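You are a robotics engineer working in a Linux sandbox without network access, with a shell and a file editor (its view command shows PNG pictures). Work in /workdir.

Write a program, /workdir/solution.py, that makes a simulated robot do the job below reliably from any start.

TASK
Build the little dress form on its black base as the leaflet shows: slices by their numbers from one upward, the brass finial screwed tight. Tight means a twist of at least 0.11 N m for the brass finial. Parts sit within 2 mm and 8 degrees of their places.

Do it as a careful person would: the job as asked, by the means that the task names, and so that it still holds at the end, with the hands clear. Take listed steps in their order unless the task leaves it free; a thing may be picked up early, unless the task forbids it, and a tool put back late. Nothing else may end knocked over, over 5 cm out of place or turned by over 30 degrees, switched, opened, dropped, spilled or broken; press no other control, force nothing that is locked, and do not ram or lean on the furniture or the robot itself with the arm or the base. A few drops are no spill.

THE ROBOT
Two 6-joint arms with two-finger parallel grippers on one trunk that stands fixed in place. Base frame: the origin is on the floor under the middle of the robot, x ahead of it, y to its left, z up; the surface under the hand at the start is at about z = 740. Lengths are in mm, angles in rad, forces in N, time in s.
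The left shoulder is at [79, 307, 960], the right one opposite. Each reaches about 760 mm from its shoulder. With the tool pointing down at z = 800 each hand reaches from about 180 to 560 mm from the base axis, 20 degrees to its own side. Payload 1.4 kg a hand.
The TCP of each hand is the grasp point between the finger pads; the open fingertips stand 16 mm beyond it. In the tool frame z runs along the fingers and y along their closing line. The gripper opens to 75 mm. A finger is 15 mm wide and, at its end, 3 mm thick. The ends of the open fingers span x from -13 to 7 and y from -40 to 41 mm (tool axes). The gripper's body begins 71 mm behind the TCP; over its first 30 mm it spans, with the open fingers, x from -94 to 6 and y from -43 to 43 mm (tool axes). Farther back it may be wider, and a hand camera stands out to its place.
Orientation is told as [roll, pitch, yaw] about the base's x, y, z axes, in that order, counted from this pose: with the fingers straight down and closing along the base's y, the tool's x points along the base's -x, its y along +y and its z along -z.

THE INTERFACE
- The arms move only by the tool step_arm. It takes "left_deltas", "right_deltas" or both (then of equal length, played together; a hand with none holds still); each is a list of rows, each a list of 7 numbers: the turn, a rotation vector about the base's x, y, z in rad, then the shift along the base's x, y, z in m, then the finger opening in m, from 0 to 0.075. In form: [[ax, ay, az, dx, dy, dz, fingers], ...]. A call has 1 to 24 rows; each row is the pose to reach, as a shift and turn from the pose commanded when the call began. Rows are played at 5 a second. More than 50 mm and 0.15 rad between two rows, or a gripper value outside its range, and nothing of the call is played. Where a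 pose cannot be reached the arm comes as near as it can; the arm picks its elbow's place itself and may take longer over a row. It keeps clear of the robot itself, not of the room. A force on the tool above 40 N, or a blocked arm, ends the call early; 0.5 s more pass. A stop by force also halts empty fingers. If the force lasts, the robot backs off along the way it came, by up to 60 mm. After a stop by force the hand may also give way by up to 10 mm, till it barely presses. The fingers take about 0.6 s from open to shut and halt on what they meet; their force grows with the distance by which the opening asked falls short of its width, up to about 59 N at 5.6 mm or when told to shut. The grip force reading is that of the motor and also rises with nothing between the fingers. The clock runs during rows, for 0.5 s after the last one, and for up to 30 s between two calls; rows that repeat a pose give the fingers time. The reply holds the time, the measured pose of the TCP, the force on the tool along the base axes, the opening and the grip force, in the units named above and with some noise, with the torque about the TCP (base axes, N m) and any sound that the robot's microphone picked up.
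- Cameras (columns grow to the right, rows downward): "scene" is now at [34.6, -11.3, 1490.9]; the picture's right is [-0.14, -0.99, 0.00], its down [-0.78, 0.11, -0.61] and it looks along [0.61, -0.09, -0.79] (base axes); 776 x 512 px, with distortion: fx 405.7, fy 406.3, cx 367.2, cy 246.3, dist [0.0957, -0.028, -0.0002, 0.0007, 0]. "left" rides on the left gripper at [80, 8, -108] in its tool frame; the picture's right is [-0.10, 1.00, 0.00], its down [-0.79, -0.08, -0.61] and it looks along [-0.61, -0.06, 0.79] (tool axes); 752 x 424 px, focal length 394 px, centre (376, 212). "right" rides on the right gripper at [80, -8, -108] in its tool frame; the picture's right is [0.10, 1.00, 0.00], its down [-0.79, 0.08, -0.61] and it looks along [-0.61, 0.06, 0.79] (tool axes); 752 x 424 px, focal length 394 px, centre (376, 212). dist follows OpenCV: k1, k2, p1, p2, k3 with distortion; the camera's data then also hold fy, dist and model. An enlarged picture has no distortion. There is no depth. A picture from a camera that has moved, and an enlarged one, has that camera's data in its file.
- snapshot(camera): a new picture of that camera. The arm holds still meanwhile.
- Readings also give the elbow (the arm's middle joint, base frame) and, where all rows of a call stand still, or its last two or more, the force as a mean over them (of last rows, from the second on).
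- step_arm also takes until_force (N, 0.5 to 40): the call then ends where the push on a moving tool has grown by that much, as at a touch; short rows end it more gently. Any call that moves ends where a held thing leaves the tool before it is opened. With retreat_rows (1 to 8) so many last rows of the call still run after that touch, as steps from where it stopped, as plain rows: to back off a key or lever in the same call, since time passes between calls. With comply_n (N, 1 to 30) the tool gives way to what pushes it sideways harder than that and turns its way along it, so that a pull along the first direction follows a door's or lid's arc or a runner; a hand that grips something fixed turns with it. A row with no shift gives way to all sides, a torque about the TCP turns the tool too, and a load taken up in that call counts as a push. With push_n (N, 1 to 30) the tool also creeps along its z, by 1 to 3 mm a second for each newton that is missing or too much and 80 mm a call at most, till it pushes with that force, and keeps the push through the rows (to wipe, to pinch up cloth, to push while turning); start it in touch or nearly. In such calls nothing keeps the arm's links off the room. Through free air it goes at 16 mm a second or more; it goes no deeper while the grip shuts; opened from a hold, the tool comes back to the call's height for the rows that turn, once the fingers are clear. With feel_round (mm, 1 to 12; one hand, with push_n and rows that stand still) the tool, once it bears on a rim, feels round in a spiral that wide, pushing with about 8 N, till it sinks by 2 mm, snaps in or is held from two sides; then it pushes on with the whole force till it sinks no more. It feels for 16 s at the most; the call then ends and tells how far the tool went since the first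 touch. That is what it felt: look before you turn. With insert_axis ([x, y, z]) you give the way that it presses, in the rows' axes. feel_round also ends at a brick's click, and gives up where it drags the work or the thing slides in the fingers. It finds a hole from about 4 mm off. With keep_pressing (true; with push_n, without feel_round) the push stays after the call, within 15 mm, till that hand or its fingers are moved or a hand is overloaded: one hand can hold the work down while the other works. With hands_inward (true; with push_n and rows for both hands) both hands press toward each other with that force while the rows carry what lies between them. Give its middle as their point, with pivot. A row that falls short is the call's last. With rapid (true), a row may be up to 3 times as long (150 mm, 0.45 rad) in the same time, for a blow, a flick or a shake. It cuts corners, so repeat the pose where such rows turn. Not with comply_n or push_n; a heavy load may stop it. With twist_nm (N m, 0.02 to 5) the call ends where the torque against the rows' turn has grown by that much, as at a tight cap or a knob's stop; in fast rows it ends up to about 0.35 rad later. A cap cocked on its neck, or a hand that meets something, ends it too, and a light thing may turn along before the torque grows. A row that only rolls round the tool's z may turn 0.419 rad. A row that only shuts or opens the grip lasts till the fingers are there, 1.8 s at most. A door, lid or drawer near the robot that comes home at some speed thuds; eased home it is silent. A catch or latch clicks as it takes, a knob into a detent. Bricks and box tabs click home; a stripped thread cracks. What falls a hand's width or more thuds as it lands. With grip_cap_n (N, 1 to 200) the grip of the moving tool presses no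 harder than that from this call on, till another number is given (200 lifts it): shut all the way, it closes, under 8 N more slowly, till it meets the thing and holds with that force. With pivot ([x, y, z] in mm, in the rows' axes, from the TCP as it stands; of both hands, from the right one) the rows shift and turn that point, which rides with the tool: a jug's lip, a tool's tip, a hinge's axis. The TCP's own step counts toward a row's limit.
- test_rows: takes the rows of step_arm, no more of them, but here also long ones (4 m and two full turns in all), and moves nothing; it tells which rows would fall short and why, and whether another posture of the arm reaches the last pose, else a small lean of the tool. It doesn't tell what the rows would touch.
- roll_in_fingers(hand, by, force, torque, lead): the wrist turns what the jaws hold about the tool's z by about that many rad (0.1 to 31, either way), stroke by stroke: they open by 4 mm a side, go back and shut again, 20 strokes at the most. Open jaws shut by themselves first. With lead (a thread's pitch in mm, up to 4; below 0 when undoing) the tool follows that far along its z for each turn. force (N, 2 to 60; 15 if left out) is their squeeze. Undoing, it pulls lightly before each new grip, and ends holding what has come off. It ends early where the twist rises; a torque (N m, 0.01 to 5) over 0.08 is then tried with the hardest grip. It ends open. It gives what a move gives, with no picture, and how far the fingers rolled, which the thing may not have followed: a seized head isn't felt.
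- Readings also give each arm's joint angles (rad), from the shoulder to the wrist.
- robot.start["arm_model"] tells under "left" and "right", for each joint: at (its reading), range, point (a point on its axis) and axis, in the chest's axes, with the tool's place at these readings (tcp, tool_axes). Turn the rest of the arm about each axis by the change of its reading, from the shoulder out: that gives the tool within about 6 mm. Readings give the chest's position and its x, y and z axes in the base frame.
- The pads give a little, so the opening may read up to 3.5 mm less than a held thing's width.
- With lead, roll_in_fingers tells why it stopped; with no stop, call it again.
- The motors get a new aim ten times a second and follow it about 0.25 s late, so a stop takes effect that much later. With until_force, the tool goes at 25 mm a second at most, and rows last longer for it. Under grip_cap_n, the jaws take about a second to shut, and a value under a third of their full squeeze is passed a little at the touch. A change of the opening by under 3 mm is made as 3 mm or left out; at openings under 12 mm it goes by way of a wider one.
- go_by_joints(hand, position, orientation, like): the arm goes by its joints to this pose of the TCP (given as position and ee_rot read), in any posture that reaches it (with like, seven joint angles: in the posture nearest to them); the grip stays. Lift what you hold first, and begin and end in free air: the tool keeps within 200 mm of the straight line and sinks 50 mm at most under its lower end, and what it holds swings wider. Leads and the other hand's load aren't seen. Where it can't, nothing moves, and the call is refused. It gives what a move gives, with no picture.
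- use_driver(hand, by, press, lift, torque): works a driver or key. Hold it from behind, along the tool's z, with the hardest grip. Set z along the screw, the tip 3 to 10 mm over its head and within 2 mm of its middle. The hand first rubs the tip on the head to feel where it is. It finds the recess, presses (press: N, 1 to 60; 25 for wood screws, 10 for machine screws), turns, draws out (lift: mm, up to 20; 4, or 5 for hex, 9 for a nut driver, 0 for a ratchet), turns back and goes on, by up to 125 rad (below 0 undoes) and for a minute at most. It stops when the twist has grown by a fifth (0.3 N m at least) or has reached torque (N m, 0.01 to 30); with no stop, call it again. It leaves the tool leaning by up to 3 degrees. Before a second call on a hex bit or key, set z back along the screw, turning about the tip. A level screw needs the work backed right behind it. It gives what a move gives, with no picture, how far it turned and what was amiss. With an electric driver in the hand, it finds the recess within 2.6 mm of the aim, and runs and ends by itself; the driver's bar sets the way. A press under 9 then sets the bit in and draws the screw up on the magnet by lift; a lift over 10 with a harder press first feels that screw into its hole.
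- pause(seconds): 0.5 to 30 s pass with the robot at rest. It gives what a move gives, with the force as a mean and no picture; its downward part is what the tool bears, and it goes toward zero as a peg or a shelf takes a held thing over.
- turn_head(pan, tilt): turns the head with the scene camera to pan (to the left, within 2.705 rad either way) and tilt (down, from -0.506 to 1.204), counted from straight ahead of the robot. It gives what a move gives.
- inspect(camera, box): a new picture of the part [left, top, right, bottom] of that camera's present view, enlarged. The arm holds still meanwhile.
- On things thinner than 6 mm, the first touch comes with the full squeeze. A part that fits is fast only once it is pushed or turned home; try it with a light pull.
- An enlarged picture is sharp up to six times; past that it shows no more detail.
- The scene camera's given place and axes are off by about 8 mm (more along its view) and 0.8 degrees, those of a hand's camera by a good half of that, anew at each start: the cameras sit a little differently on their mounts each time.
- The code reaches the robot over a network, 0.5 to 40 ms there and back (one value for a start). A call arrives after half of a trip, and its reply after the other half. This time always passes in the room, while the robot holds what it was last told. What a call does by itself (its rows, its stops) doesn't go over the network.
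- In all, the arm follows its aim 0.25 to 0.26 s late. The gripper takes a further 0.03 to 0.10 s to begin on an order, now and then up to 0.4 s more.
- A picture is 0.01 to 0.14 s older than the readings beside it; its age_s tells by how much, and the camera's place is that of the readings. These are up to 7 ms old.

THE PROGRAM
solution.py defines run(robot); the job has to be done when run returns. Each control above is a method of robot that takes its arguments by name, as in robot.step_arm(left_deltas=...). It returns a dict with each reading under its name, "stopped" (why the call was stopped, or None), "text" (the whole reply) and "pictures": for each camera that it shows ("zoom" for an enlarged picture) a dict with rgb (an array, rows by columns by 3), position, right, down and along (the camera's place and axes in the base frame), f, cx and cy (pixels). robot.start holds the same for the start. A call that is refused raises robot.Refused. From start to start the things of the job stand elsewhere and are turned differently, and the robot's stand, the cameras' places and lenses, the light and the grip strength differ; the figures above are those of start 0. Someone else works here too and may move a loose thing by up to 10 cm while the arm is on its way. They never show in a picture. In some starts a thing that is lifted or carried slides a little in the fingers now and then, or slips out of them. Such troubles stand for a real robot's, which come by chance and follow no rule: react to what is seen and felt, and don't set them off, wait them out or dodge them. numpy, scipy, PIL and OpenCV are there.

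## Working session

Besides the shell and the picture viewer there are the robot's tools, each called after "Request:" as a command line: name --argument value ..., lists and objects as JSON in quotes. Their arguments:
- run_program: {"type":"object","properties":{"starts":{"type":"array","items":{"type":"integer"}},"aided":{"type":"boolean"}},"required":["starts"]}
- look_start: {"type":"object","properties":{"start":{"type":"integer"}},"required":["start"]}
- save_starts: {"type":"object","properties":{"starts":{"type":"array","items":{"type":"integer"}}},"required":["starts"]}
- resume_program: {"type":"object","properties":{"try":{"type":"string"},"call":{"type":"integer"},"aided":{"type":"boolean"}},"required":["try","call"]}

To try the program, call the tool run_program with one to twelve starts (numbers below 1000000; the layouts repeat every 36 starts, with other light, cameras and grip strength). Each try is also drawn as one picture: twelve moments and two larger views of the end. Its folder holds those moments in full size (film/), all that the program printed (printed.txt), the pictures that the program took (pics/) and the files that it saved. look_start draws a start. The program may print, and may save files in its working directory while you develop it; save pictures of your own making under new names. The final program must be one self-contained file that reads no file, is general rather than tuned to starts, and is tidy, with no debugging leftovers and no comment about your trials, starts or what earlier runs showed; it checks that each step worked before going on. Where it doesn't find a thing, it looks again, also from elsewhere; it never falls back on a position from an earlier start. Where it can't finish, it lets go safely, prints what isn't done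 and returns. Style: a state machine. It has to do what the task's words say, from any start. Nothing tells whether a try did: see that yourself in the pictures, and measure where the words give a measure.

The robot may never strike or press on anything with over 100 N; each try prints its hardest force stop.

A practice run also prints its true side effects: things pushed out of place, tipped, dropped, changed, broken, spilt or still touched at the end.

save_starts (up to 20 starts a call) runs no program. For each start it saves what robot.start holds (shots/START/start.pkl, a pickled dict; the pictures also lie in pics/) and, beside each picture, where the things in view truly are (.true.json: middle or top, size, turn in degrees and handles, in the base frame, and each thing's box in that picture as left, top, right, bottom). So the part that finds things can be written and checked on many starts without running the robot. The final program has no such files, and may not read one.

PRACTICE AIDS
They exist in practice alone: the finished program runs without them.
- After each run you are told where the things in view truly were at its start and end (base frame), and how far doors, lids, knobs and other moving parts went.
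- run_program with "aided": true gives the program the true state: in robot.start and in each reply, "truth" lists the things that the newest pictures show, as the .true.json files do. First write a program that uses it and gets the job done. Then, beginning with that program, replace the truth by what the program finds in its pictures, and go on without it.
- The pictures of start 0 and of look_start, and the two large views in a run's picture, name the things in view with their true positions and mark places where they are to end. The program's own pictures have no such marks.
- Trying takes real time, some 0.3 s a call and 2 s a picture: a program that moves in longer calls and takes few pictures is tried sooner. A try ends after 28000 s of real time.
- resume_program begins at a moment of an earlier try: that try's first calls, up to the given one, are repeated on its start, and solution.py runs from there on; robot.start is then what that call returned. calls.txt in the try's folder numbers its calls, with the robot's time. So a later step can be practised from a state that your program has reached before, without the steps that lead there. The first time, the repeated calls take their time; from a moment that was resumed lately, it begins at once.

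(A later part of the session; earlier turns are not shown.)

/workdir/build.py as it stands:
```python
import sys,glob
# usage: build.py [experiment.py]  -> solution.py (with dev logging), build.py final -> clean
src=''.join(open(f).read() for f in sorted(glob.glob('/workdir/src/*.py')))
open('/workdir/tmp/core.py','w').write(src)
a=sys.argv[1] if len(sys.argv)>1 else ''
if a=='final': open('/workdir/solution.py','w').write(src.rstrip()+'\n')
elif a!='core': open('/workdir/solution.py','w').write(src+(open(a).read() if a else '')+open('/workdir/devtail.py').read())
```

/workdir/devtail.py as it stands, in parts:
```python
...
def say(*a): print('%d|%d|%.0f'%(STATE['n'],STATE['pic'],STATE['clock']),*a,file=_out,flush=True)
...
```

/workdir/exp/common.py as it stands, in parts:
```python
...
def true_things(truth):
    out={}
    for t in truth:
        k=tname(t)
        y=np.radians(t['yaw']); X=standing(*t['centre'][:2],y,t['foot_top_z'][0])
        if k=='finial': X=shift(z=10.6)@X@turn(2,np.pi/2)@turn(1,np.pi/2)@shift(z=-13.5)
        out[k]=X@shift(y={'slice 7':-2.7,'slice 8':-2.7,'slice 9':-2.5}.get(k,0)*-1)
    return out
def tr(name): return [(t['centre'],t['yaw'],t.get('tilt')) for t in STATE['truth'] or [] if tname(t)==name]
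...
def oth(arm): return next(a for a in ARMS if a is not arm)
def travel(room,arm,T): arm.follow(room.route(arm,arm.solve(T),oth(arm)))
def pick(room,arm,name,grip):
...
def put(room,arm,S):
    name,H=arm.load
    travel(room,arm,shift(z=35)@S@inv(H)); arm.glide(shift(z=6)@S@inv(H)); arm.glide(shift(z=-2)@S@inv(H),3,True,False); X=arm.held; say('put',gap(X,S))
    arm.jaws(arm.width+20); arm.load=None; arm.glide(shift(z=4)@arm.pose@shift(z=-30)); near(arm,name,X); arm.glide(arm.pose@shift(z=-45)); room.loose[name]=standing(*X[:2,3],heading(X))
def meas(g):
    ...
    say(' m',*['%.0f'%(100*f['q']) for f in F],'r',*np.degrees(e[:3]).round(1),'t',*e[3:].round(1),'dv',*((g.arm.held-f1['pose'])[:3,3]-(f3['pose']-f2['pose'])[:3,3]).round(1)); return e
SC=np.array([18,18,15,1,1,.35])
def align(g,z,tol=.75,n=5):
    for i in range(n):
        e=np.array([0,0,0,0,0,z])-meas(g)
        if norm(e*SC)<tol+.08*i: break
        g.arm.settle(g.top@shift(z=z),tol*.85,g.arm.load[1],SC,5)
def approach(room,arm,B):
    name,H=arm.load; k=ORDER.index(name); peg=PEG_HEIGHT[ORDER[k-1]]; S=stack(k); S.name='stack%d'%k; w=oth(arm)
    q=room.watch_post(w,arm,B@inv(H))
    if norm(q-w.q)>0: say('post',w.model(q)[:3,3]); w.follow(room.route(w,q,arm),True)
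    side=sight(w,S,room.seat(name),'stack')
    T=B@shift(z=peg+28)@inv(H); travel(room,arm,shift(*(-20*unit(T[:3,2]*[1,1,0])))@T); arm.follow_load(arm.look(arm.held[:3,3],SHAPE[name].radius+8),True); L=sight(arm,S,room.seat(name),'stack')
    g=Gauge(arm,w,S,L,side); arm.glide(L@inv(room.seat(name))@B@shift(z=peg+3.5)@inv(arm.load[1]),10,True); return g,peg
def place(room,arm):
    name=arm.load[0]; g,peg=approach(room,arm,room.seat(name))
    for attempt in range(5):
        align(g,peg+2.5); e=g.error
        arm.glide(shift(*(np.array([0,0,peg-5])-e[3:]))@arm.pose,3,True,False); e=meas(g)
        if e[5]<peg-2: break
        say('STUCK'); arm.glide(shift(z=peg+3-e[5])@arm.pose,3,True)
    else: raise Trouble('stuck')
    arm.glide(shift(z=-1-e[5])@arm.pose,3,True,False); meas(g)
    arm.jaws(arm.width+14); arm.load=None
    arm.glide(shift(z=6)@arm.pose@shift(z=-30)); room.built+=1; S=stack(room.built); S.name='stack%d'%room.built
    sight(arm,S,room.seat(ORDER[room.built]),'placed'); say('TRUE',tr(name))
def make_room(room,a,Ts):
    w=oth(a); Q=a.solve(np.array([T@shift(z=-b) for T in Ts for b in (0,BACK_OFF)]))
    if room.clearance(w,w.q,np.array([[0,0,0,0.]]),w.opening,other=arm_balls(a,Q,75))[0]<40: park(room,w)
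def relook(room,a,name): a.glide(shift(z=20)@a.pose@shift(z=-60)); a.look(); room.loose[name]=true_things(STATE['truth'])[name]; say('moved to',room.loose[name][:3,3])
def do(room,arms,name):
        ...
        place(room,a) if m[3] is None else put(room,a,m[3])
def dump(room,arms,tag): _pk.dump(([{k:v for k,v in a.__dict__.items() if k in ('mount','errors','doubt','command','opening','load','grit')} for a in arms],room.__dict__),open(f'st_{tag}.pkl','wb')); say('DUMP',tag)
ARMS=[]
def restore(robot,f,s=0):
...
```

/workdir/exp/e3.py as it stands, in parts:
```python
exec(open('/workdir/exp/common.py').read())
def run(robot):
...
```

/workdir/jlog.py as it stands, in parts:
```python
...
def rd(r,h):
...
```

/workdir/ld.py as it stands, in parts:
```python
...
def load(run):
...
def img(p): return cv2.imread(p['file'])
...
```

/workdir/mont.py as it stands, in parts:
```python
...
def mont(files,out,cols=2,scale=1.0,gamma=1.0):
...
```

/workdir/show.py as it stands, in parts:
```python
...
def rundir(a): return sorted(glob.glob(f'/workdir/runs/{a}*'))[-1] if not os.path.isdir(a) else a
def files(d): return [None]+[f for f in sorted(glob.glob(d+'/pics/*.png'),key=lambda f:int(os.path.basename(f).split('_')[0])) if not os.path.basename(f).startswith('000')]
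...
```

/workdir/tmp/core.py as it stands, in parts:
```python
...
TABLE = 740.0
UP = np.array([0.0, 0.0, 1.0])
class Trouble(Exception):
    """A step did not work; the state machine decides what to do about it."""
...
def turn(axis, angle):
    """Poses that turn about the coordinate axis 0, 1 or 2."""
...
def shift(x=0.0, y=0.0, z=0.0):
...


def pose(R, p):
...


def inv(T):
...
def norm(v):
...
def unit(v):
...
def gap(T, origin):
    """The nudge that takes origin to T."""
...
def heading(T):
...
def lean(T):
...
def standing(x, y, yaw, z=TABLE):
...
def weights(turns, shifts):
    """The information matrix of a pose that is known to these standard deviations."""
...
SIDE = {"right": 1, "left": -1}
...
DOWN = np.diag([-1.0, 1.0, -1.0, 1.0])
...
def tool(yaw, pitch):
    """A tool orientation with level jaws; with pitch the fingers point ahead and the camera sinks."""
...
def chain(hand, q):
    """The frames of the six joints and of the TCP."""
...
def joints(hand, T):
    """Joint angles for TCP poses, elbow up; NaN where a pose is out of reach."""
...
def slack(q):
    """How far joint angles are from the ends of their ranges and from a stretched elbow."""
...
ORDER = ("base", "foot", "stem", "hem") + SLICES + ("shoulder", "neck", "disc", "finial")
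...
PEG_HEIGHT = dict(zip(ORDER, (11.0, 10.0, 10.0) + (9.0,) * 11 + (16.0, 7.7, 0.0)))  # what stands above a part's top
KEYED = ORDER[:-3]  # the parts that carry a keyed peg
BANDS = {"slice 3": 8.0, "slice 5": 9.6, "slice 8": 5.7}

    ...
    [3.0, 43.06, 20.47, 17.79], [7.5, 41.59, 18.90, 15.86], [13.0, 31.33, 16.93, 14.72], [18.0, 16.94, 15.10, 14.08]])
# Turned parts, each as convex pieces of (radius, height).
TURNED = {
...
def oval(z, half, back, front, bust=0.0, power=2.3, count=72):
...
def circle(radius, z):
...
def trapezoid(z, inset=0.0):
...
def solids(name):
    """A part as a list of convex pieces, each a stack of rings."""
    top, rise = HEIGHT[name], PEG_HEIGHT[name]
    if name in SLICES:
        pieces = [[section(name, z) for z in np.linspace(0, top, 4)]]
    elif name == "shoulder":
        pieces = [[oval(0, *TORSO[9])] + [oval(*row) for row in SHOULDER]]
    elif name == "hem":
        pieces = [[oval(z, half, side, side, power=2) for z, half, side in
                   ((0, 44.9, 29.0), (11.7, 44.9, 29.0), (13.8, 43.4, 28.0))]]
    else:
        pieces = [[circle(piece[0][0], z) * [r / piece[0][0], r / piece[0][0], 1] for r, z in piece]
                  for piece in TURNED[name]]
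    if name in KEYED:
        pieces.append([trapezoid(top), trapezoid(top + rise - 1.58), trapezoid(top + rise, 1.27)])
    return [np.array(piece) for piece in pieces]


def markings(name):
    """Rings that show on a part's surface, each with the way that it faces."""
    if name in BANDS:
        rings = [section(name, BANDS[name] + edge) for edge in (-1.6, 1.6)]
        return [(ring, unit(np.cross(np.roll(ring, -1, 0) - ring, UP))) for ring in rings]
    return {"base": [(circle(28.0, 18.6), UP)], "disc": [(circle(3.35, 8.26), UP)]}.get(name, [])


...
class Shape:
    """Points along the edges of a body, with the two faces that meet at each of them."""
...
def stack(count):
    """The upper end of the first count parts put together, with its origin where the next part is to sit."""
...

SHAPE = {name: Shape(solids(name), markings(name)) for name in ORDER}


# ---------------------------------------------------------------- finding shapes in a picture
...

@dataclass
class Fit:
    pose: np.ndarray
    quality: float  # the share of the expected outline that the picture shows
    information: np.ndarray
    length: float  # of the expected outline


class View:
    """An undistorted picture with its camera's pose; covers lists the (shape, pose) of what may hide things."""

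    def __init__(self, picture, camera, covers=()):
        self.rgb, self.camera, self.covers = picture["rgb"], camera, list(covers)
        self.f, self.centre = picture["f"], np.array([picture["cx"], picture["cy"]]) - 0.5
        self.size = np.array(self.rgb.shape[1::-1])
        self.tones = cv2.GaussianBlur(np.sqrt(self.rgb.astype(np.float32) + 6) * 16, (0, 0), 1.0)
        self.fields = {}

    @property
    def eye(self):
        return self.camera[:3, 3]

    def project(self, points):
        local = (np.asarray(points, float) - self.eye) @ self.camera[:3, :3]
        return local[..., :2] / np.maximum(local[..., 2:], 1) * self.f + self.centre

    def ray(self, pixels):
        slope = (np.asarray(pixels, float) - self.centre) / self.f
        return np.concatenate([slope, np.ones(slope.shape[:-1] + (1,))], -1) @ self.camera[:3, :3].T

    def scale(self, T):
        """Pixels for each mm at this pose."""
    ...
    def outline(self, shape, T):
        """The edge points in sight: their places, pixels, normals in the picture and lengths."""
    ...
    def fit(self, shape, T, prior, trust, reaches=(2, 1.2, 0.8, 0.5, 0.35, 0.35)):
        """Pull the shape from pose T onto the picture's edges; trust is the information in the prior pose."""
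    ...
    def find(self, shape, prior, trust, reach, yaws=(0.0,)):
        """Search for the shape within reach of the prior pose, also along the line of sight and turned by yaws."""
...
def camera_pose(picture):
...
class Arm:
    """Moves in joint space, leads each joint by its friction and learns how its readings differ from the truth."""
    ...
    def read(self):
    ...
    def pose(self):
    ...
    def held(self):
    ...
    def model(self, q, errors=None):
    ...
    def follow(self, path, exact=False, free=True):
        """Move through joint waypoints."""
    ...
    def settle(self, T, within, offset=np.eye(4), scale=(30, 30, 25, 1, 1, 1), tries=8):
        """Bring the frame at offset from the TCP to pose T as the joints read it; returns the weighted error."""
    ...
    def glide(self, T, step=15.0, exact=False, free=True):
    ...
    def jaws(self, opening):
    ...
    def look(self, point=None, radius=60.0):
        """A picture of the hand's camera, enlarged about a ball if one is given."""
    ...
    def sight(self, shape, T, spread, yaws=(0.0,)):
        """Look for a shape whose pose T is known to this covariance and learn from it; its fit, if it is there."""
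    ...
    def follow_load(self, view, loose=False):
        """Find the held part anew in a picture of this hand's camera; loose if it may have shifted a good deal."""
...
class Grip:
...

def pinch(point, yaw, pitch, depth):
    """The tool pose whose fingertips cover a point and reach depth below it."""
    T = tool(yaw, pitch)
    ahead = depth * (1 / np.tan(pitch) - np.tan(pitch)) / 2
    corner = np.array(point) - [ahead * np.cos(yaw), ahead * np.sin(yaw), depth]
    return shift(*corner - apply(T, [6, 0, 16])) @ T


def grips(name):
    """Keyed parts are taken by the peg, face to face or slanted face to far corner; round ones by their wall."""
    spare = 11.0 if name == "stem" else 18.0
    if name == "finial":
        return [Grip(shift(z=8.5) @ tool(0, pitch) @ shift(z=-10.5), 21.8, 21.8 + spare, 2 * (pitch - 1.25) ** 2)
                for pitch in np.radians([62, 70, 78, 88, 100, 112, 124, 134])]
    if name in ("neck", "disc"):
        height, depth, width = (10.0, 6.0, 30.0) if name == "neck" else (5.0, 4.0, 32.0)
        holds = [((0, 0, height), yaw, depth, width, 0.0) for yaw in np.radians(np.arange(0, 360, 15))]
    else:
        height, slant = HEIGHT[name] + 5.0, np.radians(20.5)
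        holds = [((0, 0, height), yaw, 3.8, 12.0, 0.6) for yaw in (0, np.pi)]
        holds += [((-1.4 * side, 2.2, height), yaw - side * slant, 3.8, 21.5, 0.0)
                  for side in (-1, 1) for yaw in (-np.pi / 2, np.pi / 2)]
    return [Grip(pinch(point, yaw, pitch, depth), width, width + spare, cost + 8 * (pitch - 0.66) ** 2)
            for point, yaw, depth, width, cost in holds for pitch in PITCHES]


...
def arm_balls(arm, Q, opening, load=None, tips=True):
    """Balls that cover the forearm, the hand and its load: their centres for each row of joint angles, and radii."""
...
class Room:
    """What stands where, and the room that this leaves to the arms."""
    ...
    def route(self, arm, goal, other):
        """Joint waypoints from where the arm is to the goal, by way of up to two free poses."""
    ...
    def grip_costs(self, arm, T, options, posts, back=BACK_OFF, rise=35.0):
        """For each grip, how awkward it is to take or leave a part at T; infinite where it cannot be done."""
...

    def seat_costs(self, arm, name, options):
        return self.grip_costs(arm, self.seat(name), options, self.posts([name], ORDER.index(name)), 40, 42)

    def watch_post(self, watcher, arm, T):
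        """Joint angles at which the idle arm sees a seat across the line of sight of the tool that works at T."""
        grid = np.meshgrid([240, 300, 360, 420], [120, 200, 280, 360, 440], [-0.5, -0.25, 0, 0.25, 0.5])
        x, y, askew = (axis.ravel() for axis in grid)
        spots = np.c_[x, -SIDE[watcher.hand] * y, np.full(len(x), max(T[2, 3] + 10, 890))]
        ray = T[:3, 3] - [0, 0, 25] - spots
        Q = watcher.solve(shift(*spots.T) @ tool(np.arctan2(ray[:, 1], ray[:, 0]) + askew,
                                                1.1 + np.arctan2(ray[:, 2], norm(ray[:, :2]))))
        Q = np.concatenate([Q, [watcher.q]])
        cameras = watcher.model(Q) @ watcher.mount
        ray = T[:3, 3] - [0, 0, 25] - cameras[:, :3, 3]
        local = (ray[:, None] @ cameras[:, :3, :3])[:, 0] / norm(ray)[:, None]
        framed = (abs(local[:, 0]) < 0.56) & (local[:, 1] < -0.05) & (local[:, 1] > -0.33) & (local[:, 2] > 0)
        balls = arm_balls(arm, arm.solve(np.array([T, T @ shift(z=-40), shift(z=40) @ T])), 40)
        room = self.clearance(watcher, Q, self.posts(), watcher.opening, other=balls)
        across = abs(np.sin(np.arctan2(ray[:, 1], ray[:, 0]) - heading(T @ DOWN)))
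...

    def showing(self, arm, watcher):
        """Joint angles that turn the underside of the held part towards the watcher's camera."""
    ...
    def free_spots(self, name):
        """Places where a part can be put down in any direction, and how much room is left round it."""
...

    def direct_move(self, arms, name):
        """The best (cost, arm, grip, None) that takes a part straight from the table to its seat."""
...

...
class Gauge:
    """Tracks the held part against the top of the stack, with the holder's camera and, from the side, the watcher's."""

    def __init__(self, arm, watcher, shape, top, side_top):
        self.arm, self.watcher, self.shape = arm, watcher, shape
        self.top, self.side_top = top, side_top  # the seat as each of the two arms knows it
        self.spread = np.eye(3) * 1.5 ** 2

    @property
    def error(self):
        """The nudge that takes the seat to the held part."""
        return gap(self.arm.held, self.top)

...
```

Request:
run_program --starts '[0]' --aided true

```text
start 0: the program ran to its end; ended at 68 s after 49 calls; force stops 0; side effects: none; picture: runs/016_start0/film.png
truly, at the start (base frame, mm): bun foot middle [355.0, 180.0, 754.0], turned 77.0 degrees; turned stem middle [620.0, -130.0, 762.0], turned 95.0 degrees; hem plate middle [651.0, -12.0, 751.0], turned -91.0 degrees; form slice middle [466.0, -406.0, 753.0], turned -106.0 degrees; form slice middle [369.0, -82.0, 753.0], turned -100.0 degrees; form slice middle [365.0, -382.0, 753.0], turned -70.0 degrees; form slice middle [595.0, 202.0, 753.0], turned 13.0 degrees; form slice middle [478.0, -263.0, 753.0], turned -94.0 degrees; form slice middle [569.0, 67.0, 753.0], turned -72.0 degrees; form slice middle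 [707.0, -431.0, 753.0], turned -52.0 degrees; form slice middle [465.0, 22.0, 753.0], turned -75.0 degrees; form slice middle [366.0, -201.0, 753.0], turned -61.0 degrees; shoulder piece middle [432.0, 330.0, 753.0], turned 111.0 degrees; form neck middle [544.0, -349.0, 757.0], turned 169.0 degrees; neck disc middle [564.0, -6.0, 744.0], turned -88.0 degrees; brass finial middle [414.0, -568.0, 750.0], turned 67.0 degrees
truly, at the end (base frame, mm): bun foot middle [355.0, 180.0, 754.0], turned 77.0 degrees; turned stem middle [620.0, -130.0, 762.0], turned 95.0 degrees; hem plate middle [651.0, -12.0, 751.0], turned -91.0 degrees; form slice middle [466.0, -406.0, 753.0], turned -106.0 degrees; form slice middle [369.0, -82.0, 753.0], turned -100.0 degrees; form slice middle [365.0, -382.0, 753.0], turned -70.0 degrees; form slice middle [595.0, 202.0, 753.0], turned 13.0 degrees; form slice middle [478.0, -263.0, 753.0], turned -94.0 degrees; form slice middle [569.0, 67.0, 753.0], turned -72.0 degrees; form slice middle [707.0, -431.0, 753.0], turned -52.0 degrees; form slice middle [465.0, 22.0, 753.0], turned -75.0 degrees; form slice middle [366.0, -201.0, 753.0], turned -61.0 degrees; shoulder piece middle [432.0, 330.0, 753.0], turned 111.0 degrees; form neck middle [544.0, -346.0, 757.0], turned 169.0 degrees; neck disc middle [564.0, -6.0, 744.0], turned -88.0 degrees; brass finial middle [414.0, -571.0, 750.0], turned 65.0 degrees
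```

```bash
cd /workdir && cat runs/016_start0/dev.txt | cut -c1-160 | sed 's/  */ /g'
```

```text
2|1|1 True [-6.24 -3.57 4.67]
4|2|2 True [ 3.11 1.42 -2.88]
5|2|7 neck [1.15 0.23 0.04 0.58 0.23 0.04 0.5 0.41 0.25 0.66 0.54 0.44]
7|3|11 sight right neck q 0.81 [ 0.02 0.04 -0.01] [ 0.14 0.04 -0.04]
9|4|13 sight right neck q 0.85 [ 0.04 -0. 0.01] [ 0.33 -1.25 -0.15]
11|5|15 near neck q 0.83 [-0.11 -0.09 -0.02] [-0.43 -0.36 0.89]
14|5|19 settle 0.9541901079091766 [0.26 0.08 0.74] 3
15|5|20 width 29.6
17|6|21 inhand q 0.83 [0.2 0. 0.01] [ 0.13 -0.32 -0. ]
18|6|26 [[ -0.95 -0.02 0.3 437.95]
 [ -0.3 0.02 -0.95 -50.32]
 [ 0.01 -1. -0.02 993.46]
 [ 0. 0. 0. 1. ]]
22|7|32 put [ 0. -0. 0. 0.5 1.62 0.57]
25|8|34 near neck q 0.84 [-0.22 0.15 0.01] [0.08 2.03 1.32]
29|10|40 [0.34530266674104537, 0.8245423961241743]
29|10|40 [[ -0. 0.39 0.92 401.57]
 [ 0. 0.92 -0.39 -562.73]
 [ -1. 0. -0. 750.6 ]
 [ 0. 0. 0. 1. ]]
29|10|40 finial [0.47 0.49 0.99 1.67 2.45]
31|11|43 sight right finial q 0.71 [-0.05 -0.07 1. ] [-0.79 -0.28 0.44]
33|12|45 sight right finial q 0.82 [-0.02 -0.05 0.85] [-0.98 -1.66 0.25]
35|13|47 near finial q 0.83 [0.01 0.03 0.1 ] [-0.58 1.67 0.53]
37|13|50 settle 0.5280147145534315 [-0.25 -0.28 -0.15] 2
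38|13|51 width 20.9
40|14|52 inhand q 0.81 [-0.28 0.01 -0.06] [-0.21 0.03 0.51]
41|14|57 [[ 0.34 0.87 0.35 513.11]
 [ 0.32 0.24 -0.92 0.55]
 [ -0.89 0.42 -0.2 954.16]
 [ 0. 0. 0. 1. ]]
45|15|65 put [-0. -0. -0. -0.19 -1.06 0.62]
48|16|67 near finial q 0.82 [0. 0.02 0.06] [ 1.07 -0.05 2.19]
49|16|68 real 54 cpu 5
```

```bash
cd /workdir && python3 show.py 016 7 15 13 14 s=.7
```

```text
(no output)
```

View /workdir/tmp/m1.png

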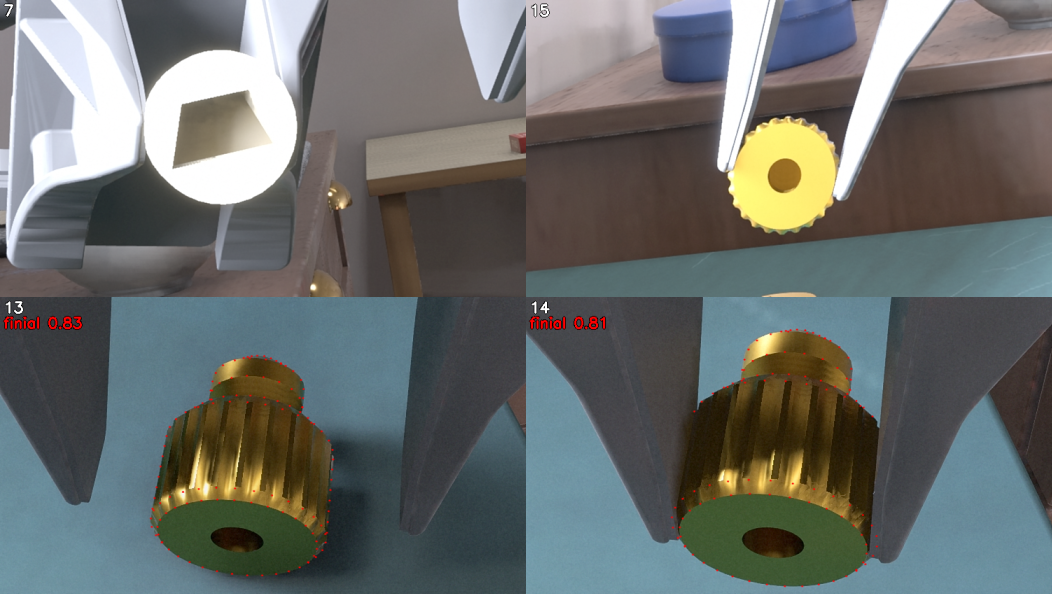

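```bash
cd /workdir
cat > tmp/crop.py <<'E'
import sys,pickle; sys.path[:0]=['/workdir/tmp','/workdir']
from core import *
from show import rundir,files
from mont import mont
def load_view(run,n):
    d=rundir(run); L,F=pickle.load(open(d+'/log.pkl','rb')); fs=files(d); out=[]
    for f in F:
        if f['pic']==n: out.append(f)
    f=out[0]; pic=dict(rgb=cv2.imread(fs[n])[...,::-1].copy(),f=f['f'],cx=f['c'][0]+.5,cy=f['c'][1]+.5)
    return View(pic,f['camera']),out
def crop(v,shape,T,size=400,g=.75,flip=True,pad=1.1):
    u=v.outline(shape,T)[1]; c=(u.max(0)+u.min(0))/2; s=size/pad/(u.max(0)-u.min(0)).max(); sg=-1 if flip else 1
    M=np.array([[sg*s,0,size/2-sg*s*c[0]],[0,sg*s,size/2-sg*s*c[1]]]); im=cv2.warpAffine(v.rgb[...,::-1].copy(),M,(size,size),flags=cv2.INTER_CUBIC); im=(255*(im/255)**g).astype(np.uint8)
    for p in u: cv2.circle(im,tuple(np.round((M@[*p,1])*16).astype(int).tolist()),10,(0,0,255),-1,cv2.LINE_AA,4)
    return im
E
python3 - <<'E'
import sys; sys.path[:0]=['/workdir/tmp','/workdir']
from crop import *
from ld import img
ims=[]
obs=pickle.load(open('/workdir/tmp/obs.pkl','rb'))
O=sorted([o for o in obs if o['k']=='shoulder' and not o['scene']],key=lambda o:-o['q'])
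for o in O[:2]:
    c=dict(o['c']); c['rgb']=img(o['c'])[...,::-1].copy(); v=View(c,camera_pose(c)); f=v.fit(SHAPE['shoulder'],o['T'],o['T'],weights(.03,3)); ims.append(crop(v,SHAPE['shoulder'],f.pose,420,1.3,pad=.8))
for n,k in ((42,2),(83,3),(112,4),(87,'hem')):
    v,F=load_view('011',n); f=[f for f in F if f['name']==(k if isinstance(k,str) else 'stack%d'%k)][-1]; ims.append(crop(v,SHAPE[k] if isinstance(k,str) else stack(k),f['pose'],420,.6))
mont(ims,'/workdir/tmp/m1.png',3)
E
```

```text
(no output)
```

View /workdir/tmp/m1.png

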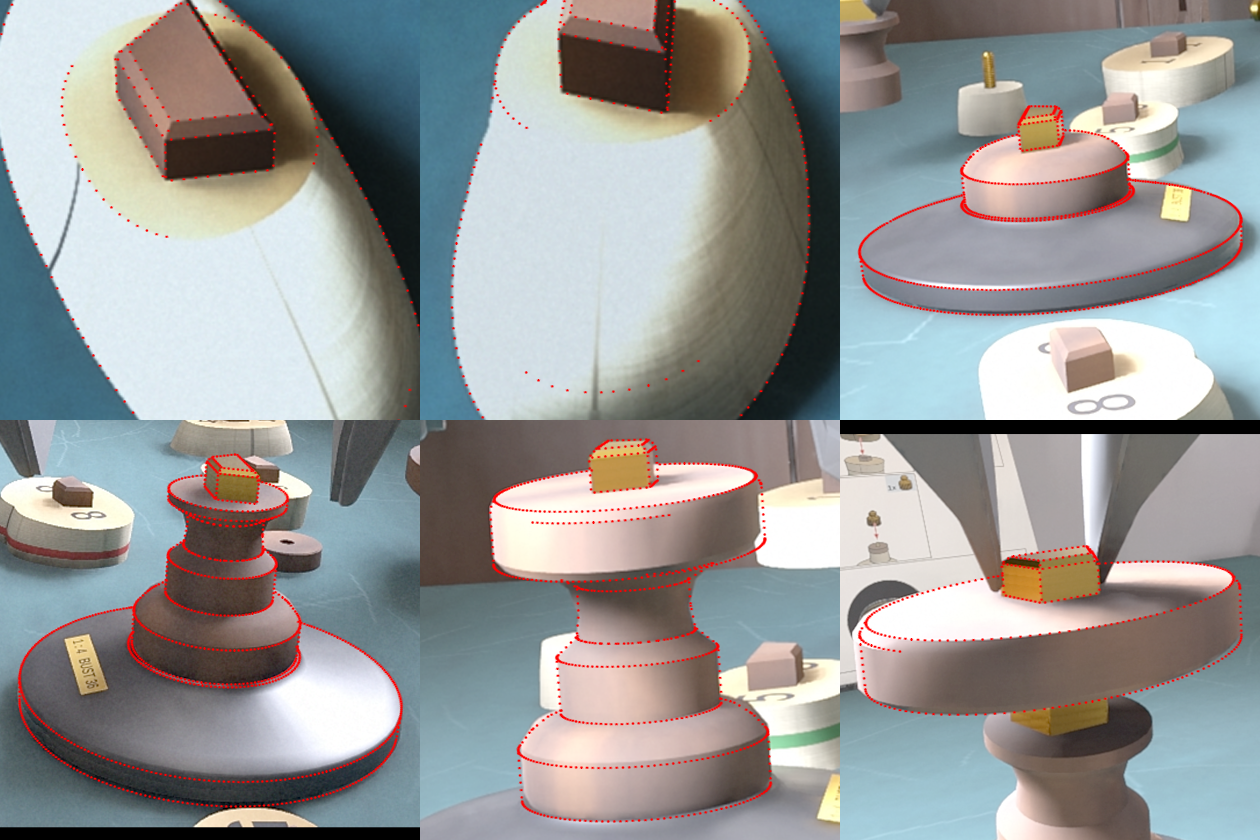

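```bash
cd /workdir && python3 - <<'E'
p='/workdir/src/b_shapes.py'; s=open(p).read()
s=s.replace('''        pieces = [[oval(z, half, side, side, power=2) for z, half, side in
                   ((0, 44.9, 29.0), (11.7, 44.9, 29.0), (13.8, 43.4, 28.0))]]''','''        pieces = [[oval(z, 45 - inset, 29 - inset, 29 - inset, power=2) for z, inset in HEM]]''')
s=s.replace('''# Turned parts,''','''HEM = ((0, 1.5), (0.2, 0.75), (0.75, 0.2), (1.5, 0), (12, 0), (13, 0.27), (13.73, 1), (14, 2))  # height, inset
# Turned parts,''')
s=s.replace('''    return {"base": [(circle(28.0, 18.6), UP)], "disc": [(circle(3.35, 8.26), UP)]}.get(name, [])''',
'''    return {"disc": [(circle(3.35, 8.26), UP)], "finial": [(circle(3.25, 0.0), -UP)]}.get(name, [])''')
s=s.replace('''for name in ORDER}

''','''for name in ORDER}
SOCKET = Shape(solids("neck")[:1], [(trapezoid(0.0, -0.3), -UP)], spacing=0.7)  # the neck from below
''')
s=s.replace('''BANDS = {''','''ROUND = ORDER[-2:]  # the parts that fit at any turn
LYING = shift(z=10.9) @ turn(1, np.pi / 2) @ shift(z=-9.0)  # the finial on its side, knob towards +x
BANDS = {''')
open(p,'w').write(s.replace("from below\n\n# ---","from below\n\n\n# ---"))

p='/workdir/src/e_plan.py'; s=open(p).read()
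s=s.replace('''    if name == "finial":
        return [Grip(shift(z=8.5) @ tool(0, pitch) @ shift(z=-10.5), 21.8, 21.8 + spare, 2 * (pitch - 1.25) ** 2)
                for pitch in np.radians([62, 70, 78, 88, 100, 112, 124, 134])]
''','''    if name == "finial":
        holds = [(-0.5, yaw, 21.8, pitch) for yaw in (0, np.pi) for pitch in (-0.42, -0.22, 0.0, 0.22, 0.45, 0.7)]
        holds += [(4.15, yaw, 26.3, pitch) for yaw in (-np.pi / 2, np.pi / 2) for pitch in np.linspace(0.1, 0.8, 6)]
        return [Grip(inv(LYING) @ shift(x, 0, 10.9) @ tool(yaw, pitch) @ shift(z=-10.5), width, width + spare,
                     2 * (pitch + 0.25) ** 2) for x, yaw, width, pitch in holds]
''')
s=s.replace('''def pinch(point''','''@dataclass
class Move:
    cost: float
    arm: Arm
    grip: Grip
    goal: np.ndarray  # where the part is to be let go
    final: bool  # whether that is its seat


def pinch(point''')
a=s.index('    def seat_costs('); b=s.index('    def watch_post(')
s=s[:a]+'''    def seat_costs(self, arm, name, options):
        """For each grip, how awkward it is to seat the part, and the seat turned as suits that grip best."""
        posts, seat = self.posts([name], ORDER.index(name)), self.seat(name)
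        seats = seat @ turn(2, np.radians(np.arange(0, 360, 15) if name in ROUND else [0]))
        costs = np.array([self.grip_costs(arm, T, options, posts, 40, 42) for T in seats])
        if name == "finial":  # its first turn is made in the same grip
            costs = np.max([np.roll(costs, k, 0) for k in range(5)], 0)
        return costs.min(0), seats[costs.argmin(0)]

'''+s[b:]
a=s.index('    def direct_move(')
s=s[:a]+'''    def direct_move(self, name, takes):
        """The best of the takes, given as (arm, grips, costs), that carries the part straight to its seat."""
        moves = []
        for arm, options, taking in takes:
            seating, seats = self.seat_costs(arm, name, options)
            i = (taking + seating).argmin()
            moves.append(Move(taking[i] + seating[i], arm, options[i], seats[i], True))
        return min(moves, key=lambda move: move.cost)

    def staging_move(self, name, takes, arms, origin):
        """The best of the takes that puts the part down where a second grip can carry it to its seat."""
        posts, later = self.posts([name]), self.posts([name], ORDER.index(name))
        spots, room = self.free_spots(name)
        yaws = np.radians(np.arange(0, 360, 15))
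        places = (shift(spots[:, :1], spots[:, 1:], TABLE) @ turn(2, yaws)).reshape(-1, 4, 4)
        places = places @ LYING if name == "finial" else places
        extra = np.repeat(np.maximum(50 - room, 0) / 40 + norm(spots - origin[:2]) / 600, len(yaws))

        def shortlist(choices):
            picked = {}
            for cost, a, i in sorted((cost, a, i) for a, choice in enumerate(choices) for i, cost in enumerate(choice[2])):
                if np.isfinite(cost) and len(picked) < 8:
                    picked.setdefault((a, i // 3), (cost, choices[a][0], choices[a][1][i]))
            return list(picked.values())

        def guess(choices):
            return np.min([cost + 4 * np.maximum(0.5 - slack(joints(arm.hand, places @ grip.pose)), 0)
                           for cost, arm, grip in choices], 0)

        firsts = shortlist(takes)
        seconds = shortlist([(arm, grips(name), self.seat_costs(arm, name, grips(name))[0]) for arm in arms])
        best = Move(np.inf, None, None, None, False)
        if not (firsts and seconds and len(places)):
            return best
        guesses = extra + guess(firsts) + guess(seconds)
        for tried, k in enumerate(np.argsort(guesses)[:600]):
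            if best.arm and (tried > 60 or guesses[k] > best.cost):
                break
            first = [cost + self.grip_costs(arm, places[k], [grip], posts)[0] for cost, arm, grip in firsts]
            second = min(cost + self.grip_costs(arm, places[k], [grip], later)[0] for cost, arm, grip in seconds)
            if min(first) + second + extra[k] < best.cost:
                best = Move(min(first) + second + extra[k], *firsts[np.argmin(first)][1:], places[k], False)
        return best

    def plan(self, name, arms, holder=None):
        """How to move a part that lies on the table, or that the holder has in its hand."""
        if holder:
            takes = [(holder, [Grip(inv(holder.load[1]), holder.width, holder.width + 14, 0.0)], np.zeros(1))]
        else:
            takes = [(arm, grips(name), self.grip_costs(arm, self.loose[name], grips(name), self.posts([name])))
                     for arm in arms]
        move = self.direct_move(name, takes)
        if move.cost > (5 if holder else 3):
            staging = self.staging_move(name, takes, arms, (holder.held if holder else self.loose[name])[:3, 3])
            move = staging if staging.cost + 1 < move.cost else move
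        if not np.isfinite(move.cost):
            raise Trouble(f"no way to bring the {name} to its seat")
        return move


'''
open(p,'w').write(s)

p='/workdir/exp/common.py'; s=open(p).read()
a=s.index('SC=np.array('); b=s.index('def make_room(')
s=s[:a]+'''SC=np.array([18,18,15,1,1,.35])
def align(g,z,tol=.75,n=5):
    for i in range(n):
        e=np.array([0,0,0,0,0,z])-meas(g)
        if norm(e*SC)<tol+.08*i: break
        g.arm.settle(g.goal@shift(z=z),tol*.85,g.arm.load[1],SC,5)
def approach(room,arm,B):
    name,H=arm.load; k=ORDER.index(name); peg=PEG_HEIGHT[ORDER[k-1]]; S=stack(k); S.name='stack%d'%k; w=oth(arm)
    q=room.watch_post(w,arm,B@inv(H))
    if norm(q-w.q)>0: say('post',w.model(q)[:3,3]); w.follow(room.route(w,q,arm),True)
    side=sight(w,S,room.seat(name),'stack')
    T=B@shift(z=peg+28)@inv(H); travel(room,arm,shift(*(-20*unit(T[:3,2]*[1,1,0])))@T); arm.follow_load(arm.look(arm.held[:3,3],SHAPE[name].radius+8),True); L=sight(arm,S,room.seat(name),'stack')
    g=Gauge(arm,w,S,L,side,inv(room.seat(name))@B); arm.glide(g.goal@shift(z=peg+3.5)@inv(arm.load[1]),10,True); return g,peg
def place(room,arm,B):
    name=arm.load[0]; g,peg=approach(room,arm,B)
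    for attempt in range(5):
        align(g,peg+2.5); e=g.error
        arm.glide(shift(*(np.array([0,0,peg-5])-e[3:]))@arm.pose,3,True,False); e=meas(g)
        if e[5]<peg-2: break
        say('STUCK'); arm.glide(shift(z=peg+3-e[5])@arm.pose,3,True)
    else: raise Trouble('stuck')
    arm.glide(shift(z=-1-e[5])@arm.pose,3,True,False); meas(g)
    arm.jaws(arm.width+14); arm.load=None
    arm.glide(shift(z=6)@arm.pose@shift(z=-30)); room.built+=1; S=stack(room.built); S.name='stack%d'%room.built
    sight(arm,S,room.seat(ORDER[room.built]),'placed'); say('TRUE',tr(name))
def socket(room,a):
    w=oth(a); w.follow(room.route(w,room.watch_post(w,a,room.seat('neck')@tool(1.9,.7)),a)); a.follow(room.route(a,room.showing(a,w),w),True); v=w.look(a.held[:3,3],32)
    f=v.find(SOCKET,a.held,weights(.03,4),14,np.radians(np.arange(0,360,10))); d=heading(inv(a.held)@f.pose); say('socket q %.2f'%f.quality,np.degrees(d)); a.load='neck',a.load[1]@turn(2,d)
'''+s[b:]
a=s.index('def do('); b=s.index('def dump(')
s=s[:a]+'''def fetch(room,arms,name):
    while True:
        m=room.plan(name,arms); a=m.arm
        say('=====',name,a.hand,np.degrees(heading(m.grip.pose@DOWN)).round(),np.degrees(lean(m.grip.pose@DOWN)).round(),m.final,'%.1f'%m.cost)
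        make_room(room,a,[T@m.grip.pose for T in (room.loose[name],m.goal)])
        try: pick(room,a,name,m.grip)
        except Trouble as e:
            if str(e)!='moved': raise
            relook(room,a,name); continue
        if name=='neck': socket(room,a)
        if name=='neck' or m.final: m=room.plan(name,arms,a)
        if m.final: return m
        put(room,a,m.goal)
def do(room,arms,name): m=fetch(room,arms,name); place(room,m.arm,m.goal)
'''+s[b:]
s=s.replace("room.loose[name]=standing(*X[:2,3],heading(X))","room.loose[name]=shift(*(X-S)[:2,3],0)@S")
s=s.replace("if k=='finial': X=shift(z=10.6)@X@turn(2,np.pi/2)@turn(1,np.pi/2)@shift(z=-13.5)","if k=='finial': X=X@turn(2,-np.pi/2)@shift(x=-4.2)@LYING")
open(p,'w').write(s)
p='/workdir/src/f_gauge.py'; s=open(p).read()
s=s.replace("top, side_top):","top, side_top, twist):").replace("        self.spread = np.eye(3) * 1.5 ** 2\n","        self.twist, self.spread = twist, np.eye(3) * 1.5 ** 2\n")
s=s.replace('''    @property
    def error(self):''','''    @property
    def goal(self):
        return self.top @ self.twist

    @property
    def error(self):''').replace("gap(self.arm.held, self.top)","gap(self.arm.held, self.goal)")
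open(p,'w').write(s)
E
cat > exp/e4.py <<'E'
exec(open('/workdir/exp/common.py').read())
def run(robot):
    room,arms=restore(robot,'/workdir/runs/011_start0/st_slice8.pkl'); R,L=arms
    room.loose['finial']=true_things([dict(name='brass finial',centre=[414,-568],yaw=67,foot_top_z=[740])])['finial']
    for name in ORDER[12:16]: do(room,arms,name); dump(room,arms,name.replace(' ',''))
    m=fetch(room,arms,'finial'); g,peg=approach(room,m.arm,m.goal); align(g,peg+2.5,.6); STATE['g']=g; room.gauge=(g.top,g.side_top,g.twist); dump(room,arms,'over')
E
python3 build.py exp/e4.py; cat > tplan.py <<'E'
import sys,time,pickle,json; sys.path.insert(0,'/workdir/tmp')
from core import *
exec(open('/workdir/exp/common.py').read())
BASES={0:(495,-140),6:(495,-140),7:(395,-90)}
def world(s):
    class R: start=pickle.load(open(f'/workdir/shots/{s}/start.pkl','rb'))
    W={}
    for c in ('scene','left','right'): W.update(true_things(json.load(open(f'/workdir/shots/{s}/pics/000_{c}.true.json'))['things']))
    return R,W
if __name__=='__main__':
  for s in BASES:
    R,W=world(s); W.pop('base',0); room=Room(); b=BASES[s]; room.base=standing(*b,-np.pi/2); room.loose=W
    room.fixtures=np.array([[b[0]+260,b[1]+y,10,990] for y in range(-140,200,20)],float)
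    room.spots=np.array([[b[0]+x,b[1]+y] for x in range(-130,200,30) for y in range(-420,500,30)],float)
    arms=[Arm(R,h,dict(R.start)) for h in SIDE]; print('\n',s,end=': ')
    for n in ORDER[1:]:
        if n in W:
            t=time.time(); txt=''
            try:
              for k in range(3):
                m=room.plan(n,arms); txt+='%s%.1f '%(m.arm.hand[0],m.cost)
                if m.final: break
                W[n]=m.goal
            except Trouble: txt+='NONE'
            print(n[-4:],txt,'(%.0fs)'%(time.time()-t) if time.time()-t>2 else '',end='| '); W.pop(n)
        room.built+=1
E
python3 tplan.py
```

```text
 0: foot l0.5 r0.0  | stem r0.6 r0.0  | hem l0.5  | ce 1 r0.0  | ce 2 r0.1  | ce 3 r0.0  | ce 4 l0.3 r0.0  | ce 5 r0.0  | ce 6 r0.0  | ce 7 r1.4  | ce 8 r0.0  | ce 9 r0.0  | lder l0.2 r0.0  | neck r0.0  | disc r0.0  | nial r0.9  | 
 6: foot l0.1 r0.0  | stem r1.3 r0.0  | hem l0.4  | ce 1 r0.0  | ce 2 r0.0  | ce 3 r0.0  | ce 4 r1.2  | ce 5 r0.2 r0.0  | ce 6 l1.4  | ce 8 l0.1 r0.0  | ce 9 r0.0  | lder l0.2 r0.0  | neck r0.0  | disc r1.5  | nial r0.4  | 
 7: foot r0.0  | stem r0.0  | hem r2.2  | ce 1 r0.0  | ce 2 r0.0  | ce 3 r1.1 r0.0  | ce 4 l1.0  | ce 5 r1.5  | ce 6 l0.0  | ce 8 r0.0  | ce 9 r1.2  | lder l2.1 l0.0  | neck r0.8  | disc r0.0  | nial r0.4  | 
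```

Request:
resume_program --try "011_start0" --call 536 --aided true

```text
start 0: the program ran to its end; ended at 542 s after 71 calls; force stops 0; side effects: df slice10 is still touched; picture: runs/017_start0/film.png
truly, at the start (base frame, mm): bun foot middle [355.0, 180.0, 754.0], turned 77.0 degrees; turned stem middle [620.0, -130.0, 762.0], turned 95.0 degrees; hem plate middle [651.0, -12.0, 751.0], turned -91.0 degrees; form slice middle [466.0, -406.0, 753.0], turned -106.0 degrees; form slice middle [369.0, -82.0, 753.0], turned -100.0 degrees; form slice middle [365.0, -382.0, 753.0], turned -70.0 degrees; form slice middle [595.0, 202.0, 753.0], turned 13.0 degrees; form slice middle [478.0, -263.0, 753.0], turned -94.0 degrees; form slice middle [569.0, 67.0, 753.0], turned -72.0 degrees; form slice middle [707.0, -431.0, 753.0], turned -52.0 degrees; form slice middle [465.0, 22.0, 753.0], turned -75.0 degrees; form slice middle [366.0, -201.0, 753.0], turned -61.0 degrees; shoulder piece middle [432.0, 330.0, 753.0], turned 111.0 degrees; form neck middle [544.0, -349.0, 757.0], turned 169.0 degrees; neck disc middle [564.0, -6.0, 744.0], turned -88.0 degrees; brass finial middle [414.0, -568.0, 750.0], turned 67.0 degrees
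truly, at the end (base frame, mm): bun foot middle [495.0, -140.0, 773.0], turned -88.0 degrees; turned stem middle [495.0, -140.0, 799.0], turned -88.0 degrees; hem plate middle [496.0, -140.0, 822.0], turned -87.0 degrees; form slice middle [497.0, -140.0, 838.0], turned -88.0 degrees; form slice middle [497.0, -139.0, 856.0], turned -88.0 degrees; form slice middle [497.0, -139.0, 874.0], turned -88.0 degrees; form slice middle [496.0, -139.0, 892.0], turned -88.0 degrees; form slice middle [494.0, -139.0, 910.0], turned -88.0 degrees; form slice middle [493.0, -139.0, 928.0], turned -88.0 degrees; form slice middle [490.0, -139.0, 946.0], turned -88.0 degrees; form slice middle [490.0, -140.0, 964.0], turned -88.0 degrees; form slice middle [492.0, -139.0, 982.0], turned -88.0 degrees; shoulder piece middle [376.0, 242.0, 786.0], turned 0.0 degrees; form neck middle [544.0, -349.0, 757.0], turned 169.0 degrees; neck disc middle [564.0, -6.0, 744.0], turned -88.0 degrees; brass finial middle [414.0, -568.0, 750.0], turned 67.0 degrees
CRASH e(' ',''))
                              ~~^^^^^^^^^^^^^^^^
  File "<string>", line 85, in do
  File "<string>", line 54, in place
  File "<string>", line 49, in approach
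  File "solution.py", line 628, in follow
    self.arrive(commands, anchor, free)
    ~~~~~~~~~~~^^^^^^^^^^^^^^^^^^^^^^^^
  File "solution.py", line 609, in arrive
    self.play(list(commands) + [commands[-1]] * 2 + [goal + edges.mean(0)])
    ~~~~~~~~~^^^^^^^^^^^^^^^^^^^^^^^^^^^^^^^^^^^^^^^^^^^^^^^^^^^^^^^^^^^^^^
  File "solution.py", line 599, in play
    raise Trouble(f"the {self.hand} arm was stopped: {reply['stopped'] or 'a pose was out of reach'}")
<run_path>.Trouble: the left arm was stopped: a pose was out of reach
```

```bash
cd /workdir && cat > lg.sh <<'E'
#!/bin/bash
# lg.sh RUN [grep -v pattern]: compact dev log
d=$(ls -d /workdir/runs/$1* | tail -1); grep -v -e "${2:-zzzz}" -e '^ *[~^]*$' $d/dev.txt | cut -c1-170 | sed 's/  */ /g; s/\[ /[/g; s/\([0-9]\)\.\([] ]\)/\1\2/g'
E
chmod +x lg.sh; ./lg.sh 017 'near\|settle'
```

```text
1|0|453 ===== slice 9 right 110.0 40.0 True 0.0
3|1|459 sight right slice 9 q 0.90 [0.15 -0.13 -0.6 ] [0.08 -0.53 0.11]
5|2|460 sight right slice 9 q 0.90 [0.08 -0.04 -0.65] [0.02 0.85 -0.2 ]
10|3|466 width 20.1
12|4|467 inhand q 0.87 [0.13 -0.06 -0.16] [0.54 0.12 0.27]
13|5|467 sight left stack q 0.47 [0.15 -0.13 1.17] [0.37 0.22 -0.89]
16|7|472 sight right stack q 0.75 [-0.21 0.1 1.58] [-0.61 1.25 -0.69]
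19|9|474 m 87 74 60 79 r 0.1 -0.8 -0.2 t 1.7 0.0 17.4 dv 0.1 -0.7 -0.3
25|11|480 m 85 67 58 80 r -0.2 0.4 -0.5 t -0.9 0.3 11.8 dv 0.5 -0.4 -0.3
29|13|483 m 85 64 62 78 r -0.3 0.0 -0.1 t 0.3 0.4 12.3 dv 0.3 -0.8 0.0
32|15|485 m 86 61 61 81 r -0.4 0.2 -0.2 t -0.6 0.1 2.6 dv 0.5 -0.3 0.4
35|17|487 m 87 61 67 82 r -0.4 0.3 -0.1 t -0.6 0.1 1.1 dv 0.2 -0.3 0.6
38|18|489 sight right placed q 0.72 [0.08 -0.07 1.48] [-0.96 0.92 -0.36]
38|18|489 TRUE [([492.0, -139.0, 982.0], -88.0, 0)]
38|18|489 DUMP slice9
38|18|489 ===== shoulder left -70.0 40.0 False 0.2
41|19|496 sight left shoulder q 0.86 [0.09 -0.08 -0.84] [0.89 0.66 0.35]
43|20|498 sight left shoulder q 0.86 [0.04 -0.04 -0.85] [-0.09 1.53 0.32]
48|21|504 width 20.1
50|22|505 inhand q 0.80 [0.53 -0.15 0.06] [-0.52 0.79 -0.01]
53|22|513 put [-0 0 0 -0.95 0.62 1.45]
57|23|517 ===== shoulder right 70.0 40.0 True 0.0
61|24|529 sight right shoulder q 0.85 [0.09 0.15 0.29] [1.88 1.28 0.3 ]
63|25|530 sight right shoulder q 0.87 [-0.02 0.16 0.22] [1.26 0.43 -0.08]
67|26|535 width 20.1
69|27|536 inhand q 0.86 [0.08 -0.01 -0.17] [0.56 -0.45 0.26]
69|27|536 post [420 120 1032.34]
70|27|541 TEXT left hand out of reach, approached as far as the arm can: row 21 (row 21: the arm would meet the other arm; short by 6.0 mm and 0.035 rad)
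71|27|542 Traceback (most recent call last):
 File "solution.py", line 1096, in run
 try: _run(_Rec(robot))
 File "solution.py", line 1057, in run
 for name in ORDER[12:16]: do(room,arms,name); dump(room,arms,name.replace(' ',''))
 File "<string>", line 85, in do
 File "<string>", line 54, in place
 File "<string>", line 49, in approach
 File "solution.py", line 628, in follow
 self.arrive(commands, anchor, free)
 File "solution.py", line 609, in arrive
 self.play(list(commands) + [commands[-1]] * 2 + [goal + edges.mean(0)])
 File "solution.py", line 599, in play
 raise Trouble(f"the {self.hand} arm was stopped: {reply['stopped'] or 'a pose was out of reach'}")
<run_path>.Trouble: the left arm was stopped: a pose was out of reach
71|27|542 real 82 cpu 8
```

```bash
cd /workdir && python3 - <<'E'
from jlog import *
class A:
    def __init__(s,h): s.hand=h
    def frames(s,Q): return chain(s.hand,Q)
for run,n in (('011',540),('017',70)):
    L,F=pickle.load(open(rundir(run)+'/log.pkl','rb')); r=[e for e in L if e['n']==n][0]['r']
    B={h:arm_balls(A(h),joints(h,rd(r,h)),r[h+'_opening']) for h in SIDE}
    (a,ra),(b,rb)=B.values(); D=norm(a[0][:,None]-b[0])-ra[:,None]-rb; i,j=np.unravel_index(D.argmin(),D.shape)
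    print(run,D.min(),i,j,len(ra),a[0][i],b[0][j],r['right_position'],r['left_position'],r['right_elbow'],r['left_elbow'])
E
```

```text
011 -6.560310736798904 4 25 29 [ 238.6  -98.2 1052.9] [ 272.5  -52.2 1040.3] [238.2, -121.0, 1014.9] [331.3, -164.2, 831.3] [30.1, -373.9, 1203.9] [157.8, 137.0, 1162.0]
017 49.93370247749121 21 8 29 [346.4 168.4 970.8] [ 409.5  238.8 1016.2] [371.2, 243.4, 818.3] [421.9, 258.6, 1021.1] [192.8, -83.1, 1082.1] [117.0, 305.0, 1220.9]
```

```bash
cd /workdir && sed -n '1p;$p' runs/017_start0/calls.txt; wc -l runs/017_start0/calls.txt; python3 - <<'E'
p='/workdir/exp/common.py'; s=open(p).read()
s=s.replace('''    q=room.watch_post(w,arm,B@inv(H))
    if norm(q-w.q)>0: say('post',w.model(q)[:3,3]); w.follow(room.route(w,q,arm),True)
    side=sight(w,S,room.seat(name),'stack')
    T=B@shift(z=peg+28)@inv(H); travel(room,arm,shift(*(-20*unit(T[:3,2]*[1,1,0])))@T); arm.follow_load''','''    T=B@shift(z=peg+28)@inv(H); travel(room,arm,shift(*(-20*unit(T[:3,2]*[1,1,0])))@T)
    q=room.watch_post(w,arm,B@inv(H))
    if norm(q-w.q)>0: say('post',w.model(q)[:3,3]); w.follow(room.route(w,q,arm),True)
    side=sight(w,S,room.seat(name),'stack')
    arm.follow_load''')
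s=s.replace("w=oth(a); w.follow(room.route(w,room.watch_post(w,a,room.seat('neck')@tool(1.9,.7)),a));","w=oth(a); travel(room,w,shift(300,-300*SIDE[w.hand],980)@tool(.9*SIDE[w.hand],1.1));")
open(p,'w').write(s)
p='/workdir/exp/e4.py'; s=open(p).read()
s=s.replace("011_start0/st_slice8","017_start0/st_slice9").replace("ORDER[12:16]","ORDER[13:16]")
open(p,'w').write(s)
E
python3 build.py exp/e4.py
```

```text
1 1.2 s go_by_joints
607 541.7 s go_by_joints
607 runs/017_start0/calls.txt
```

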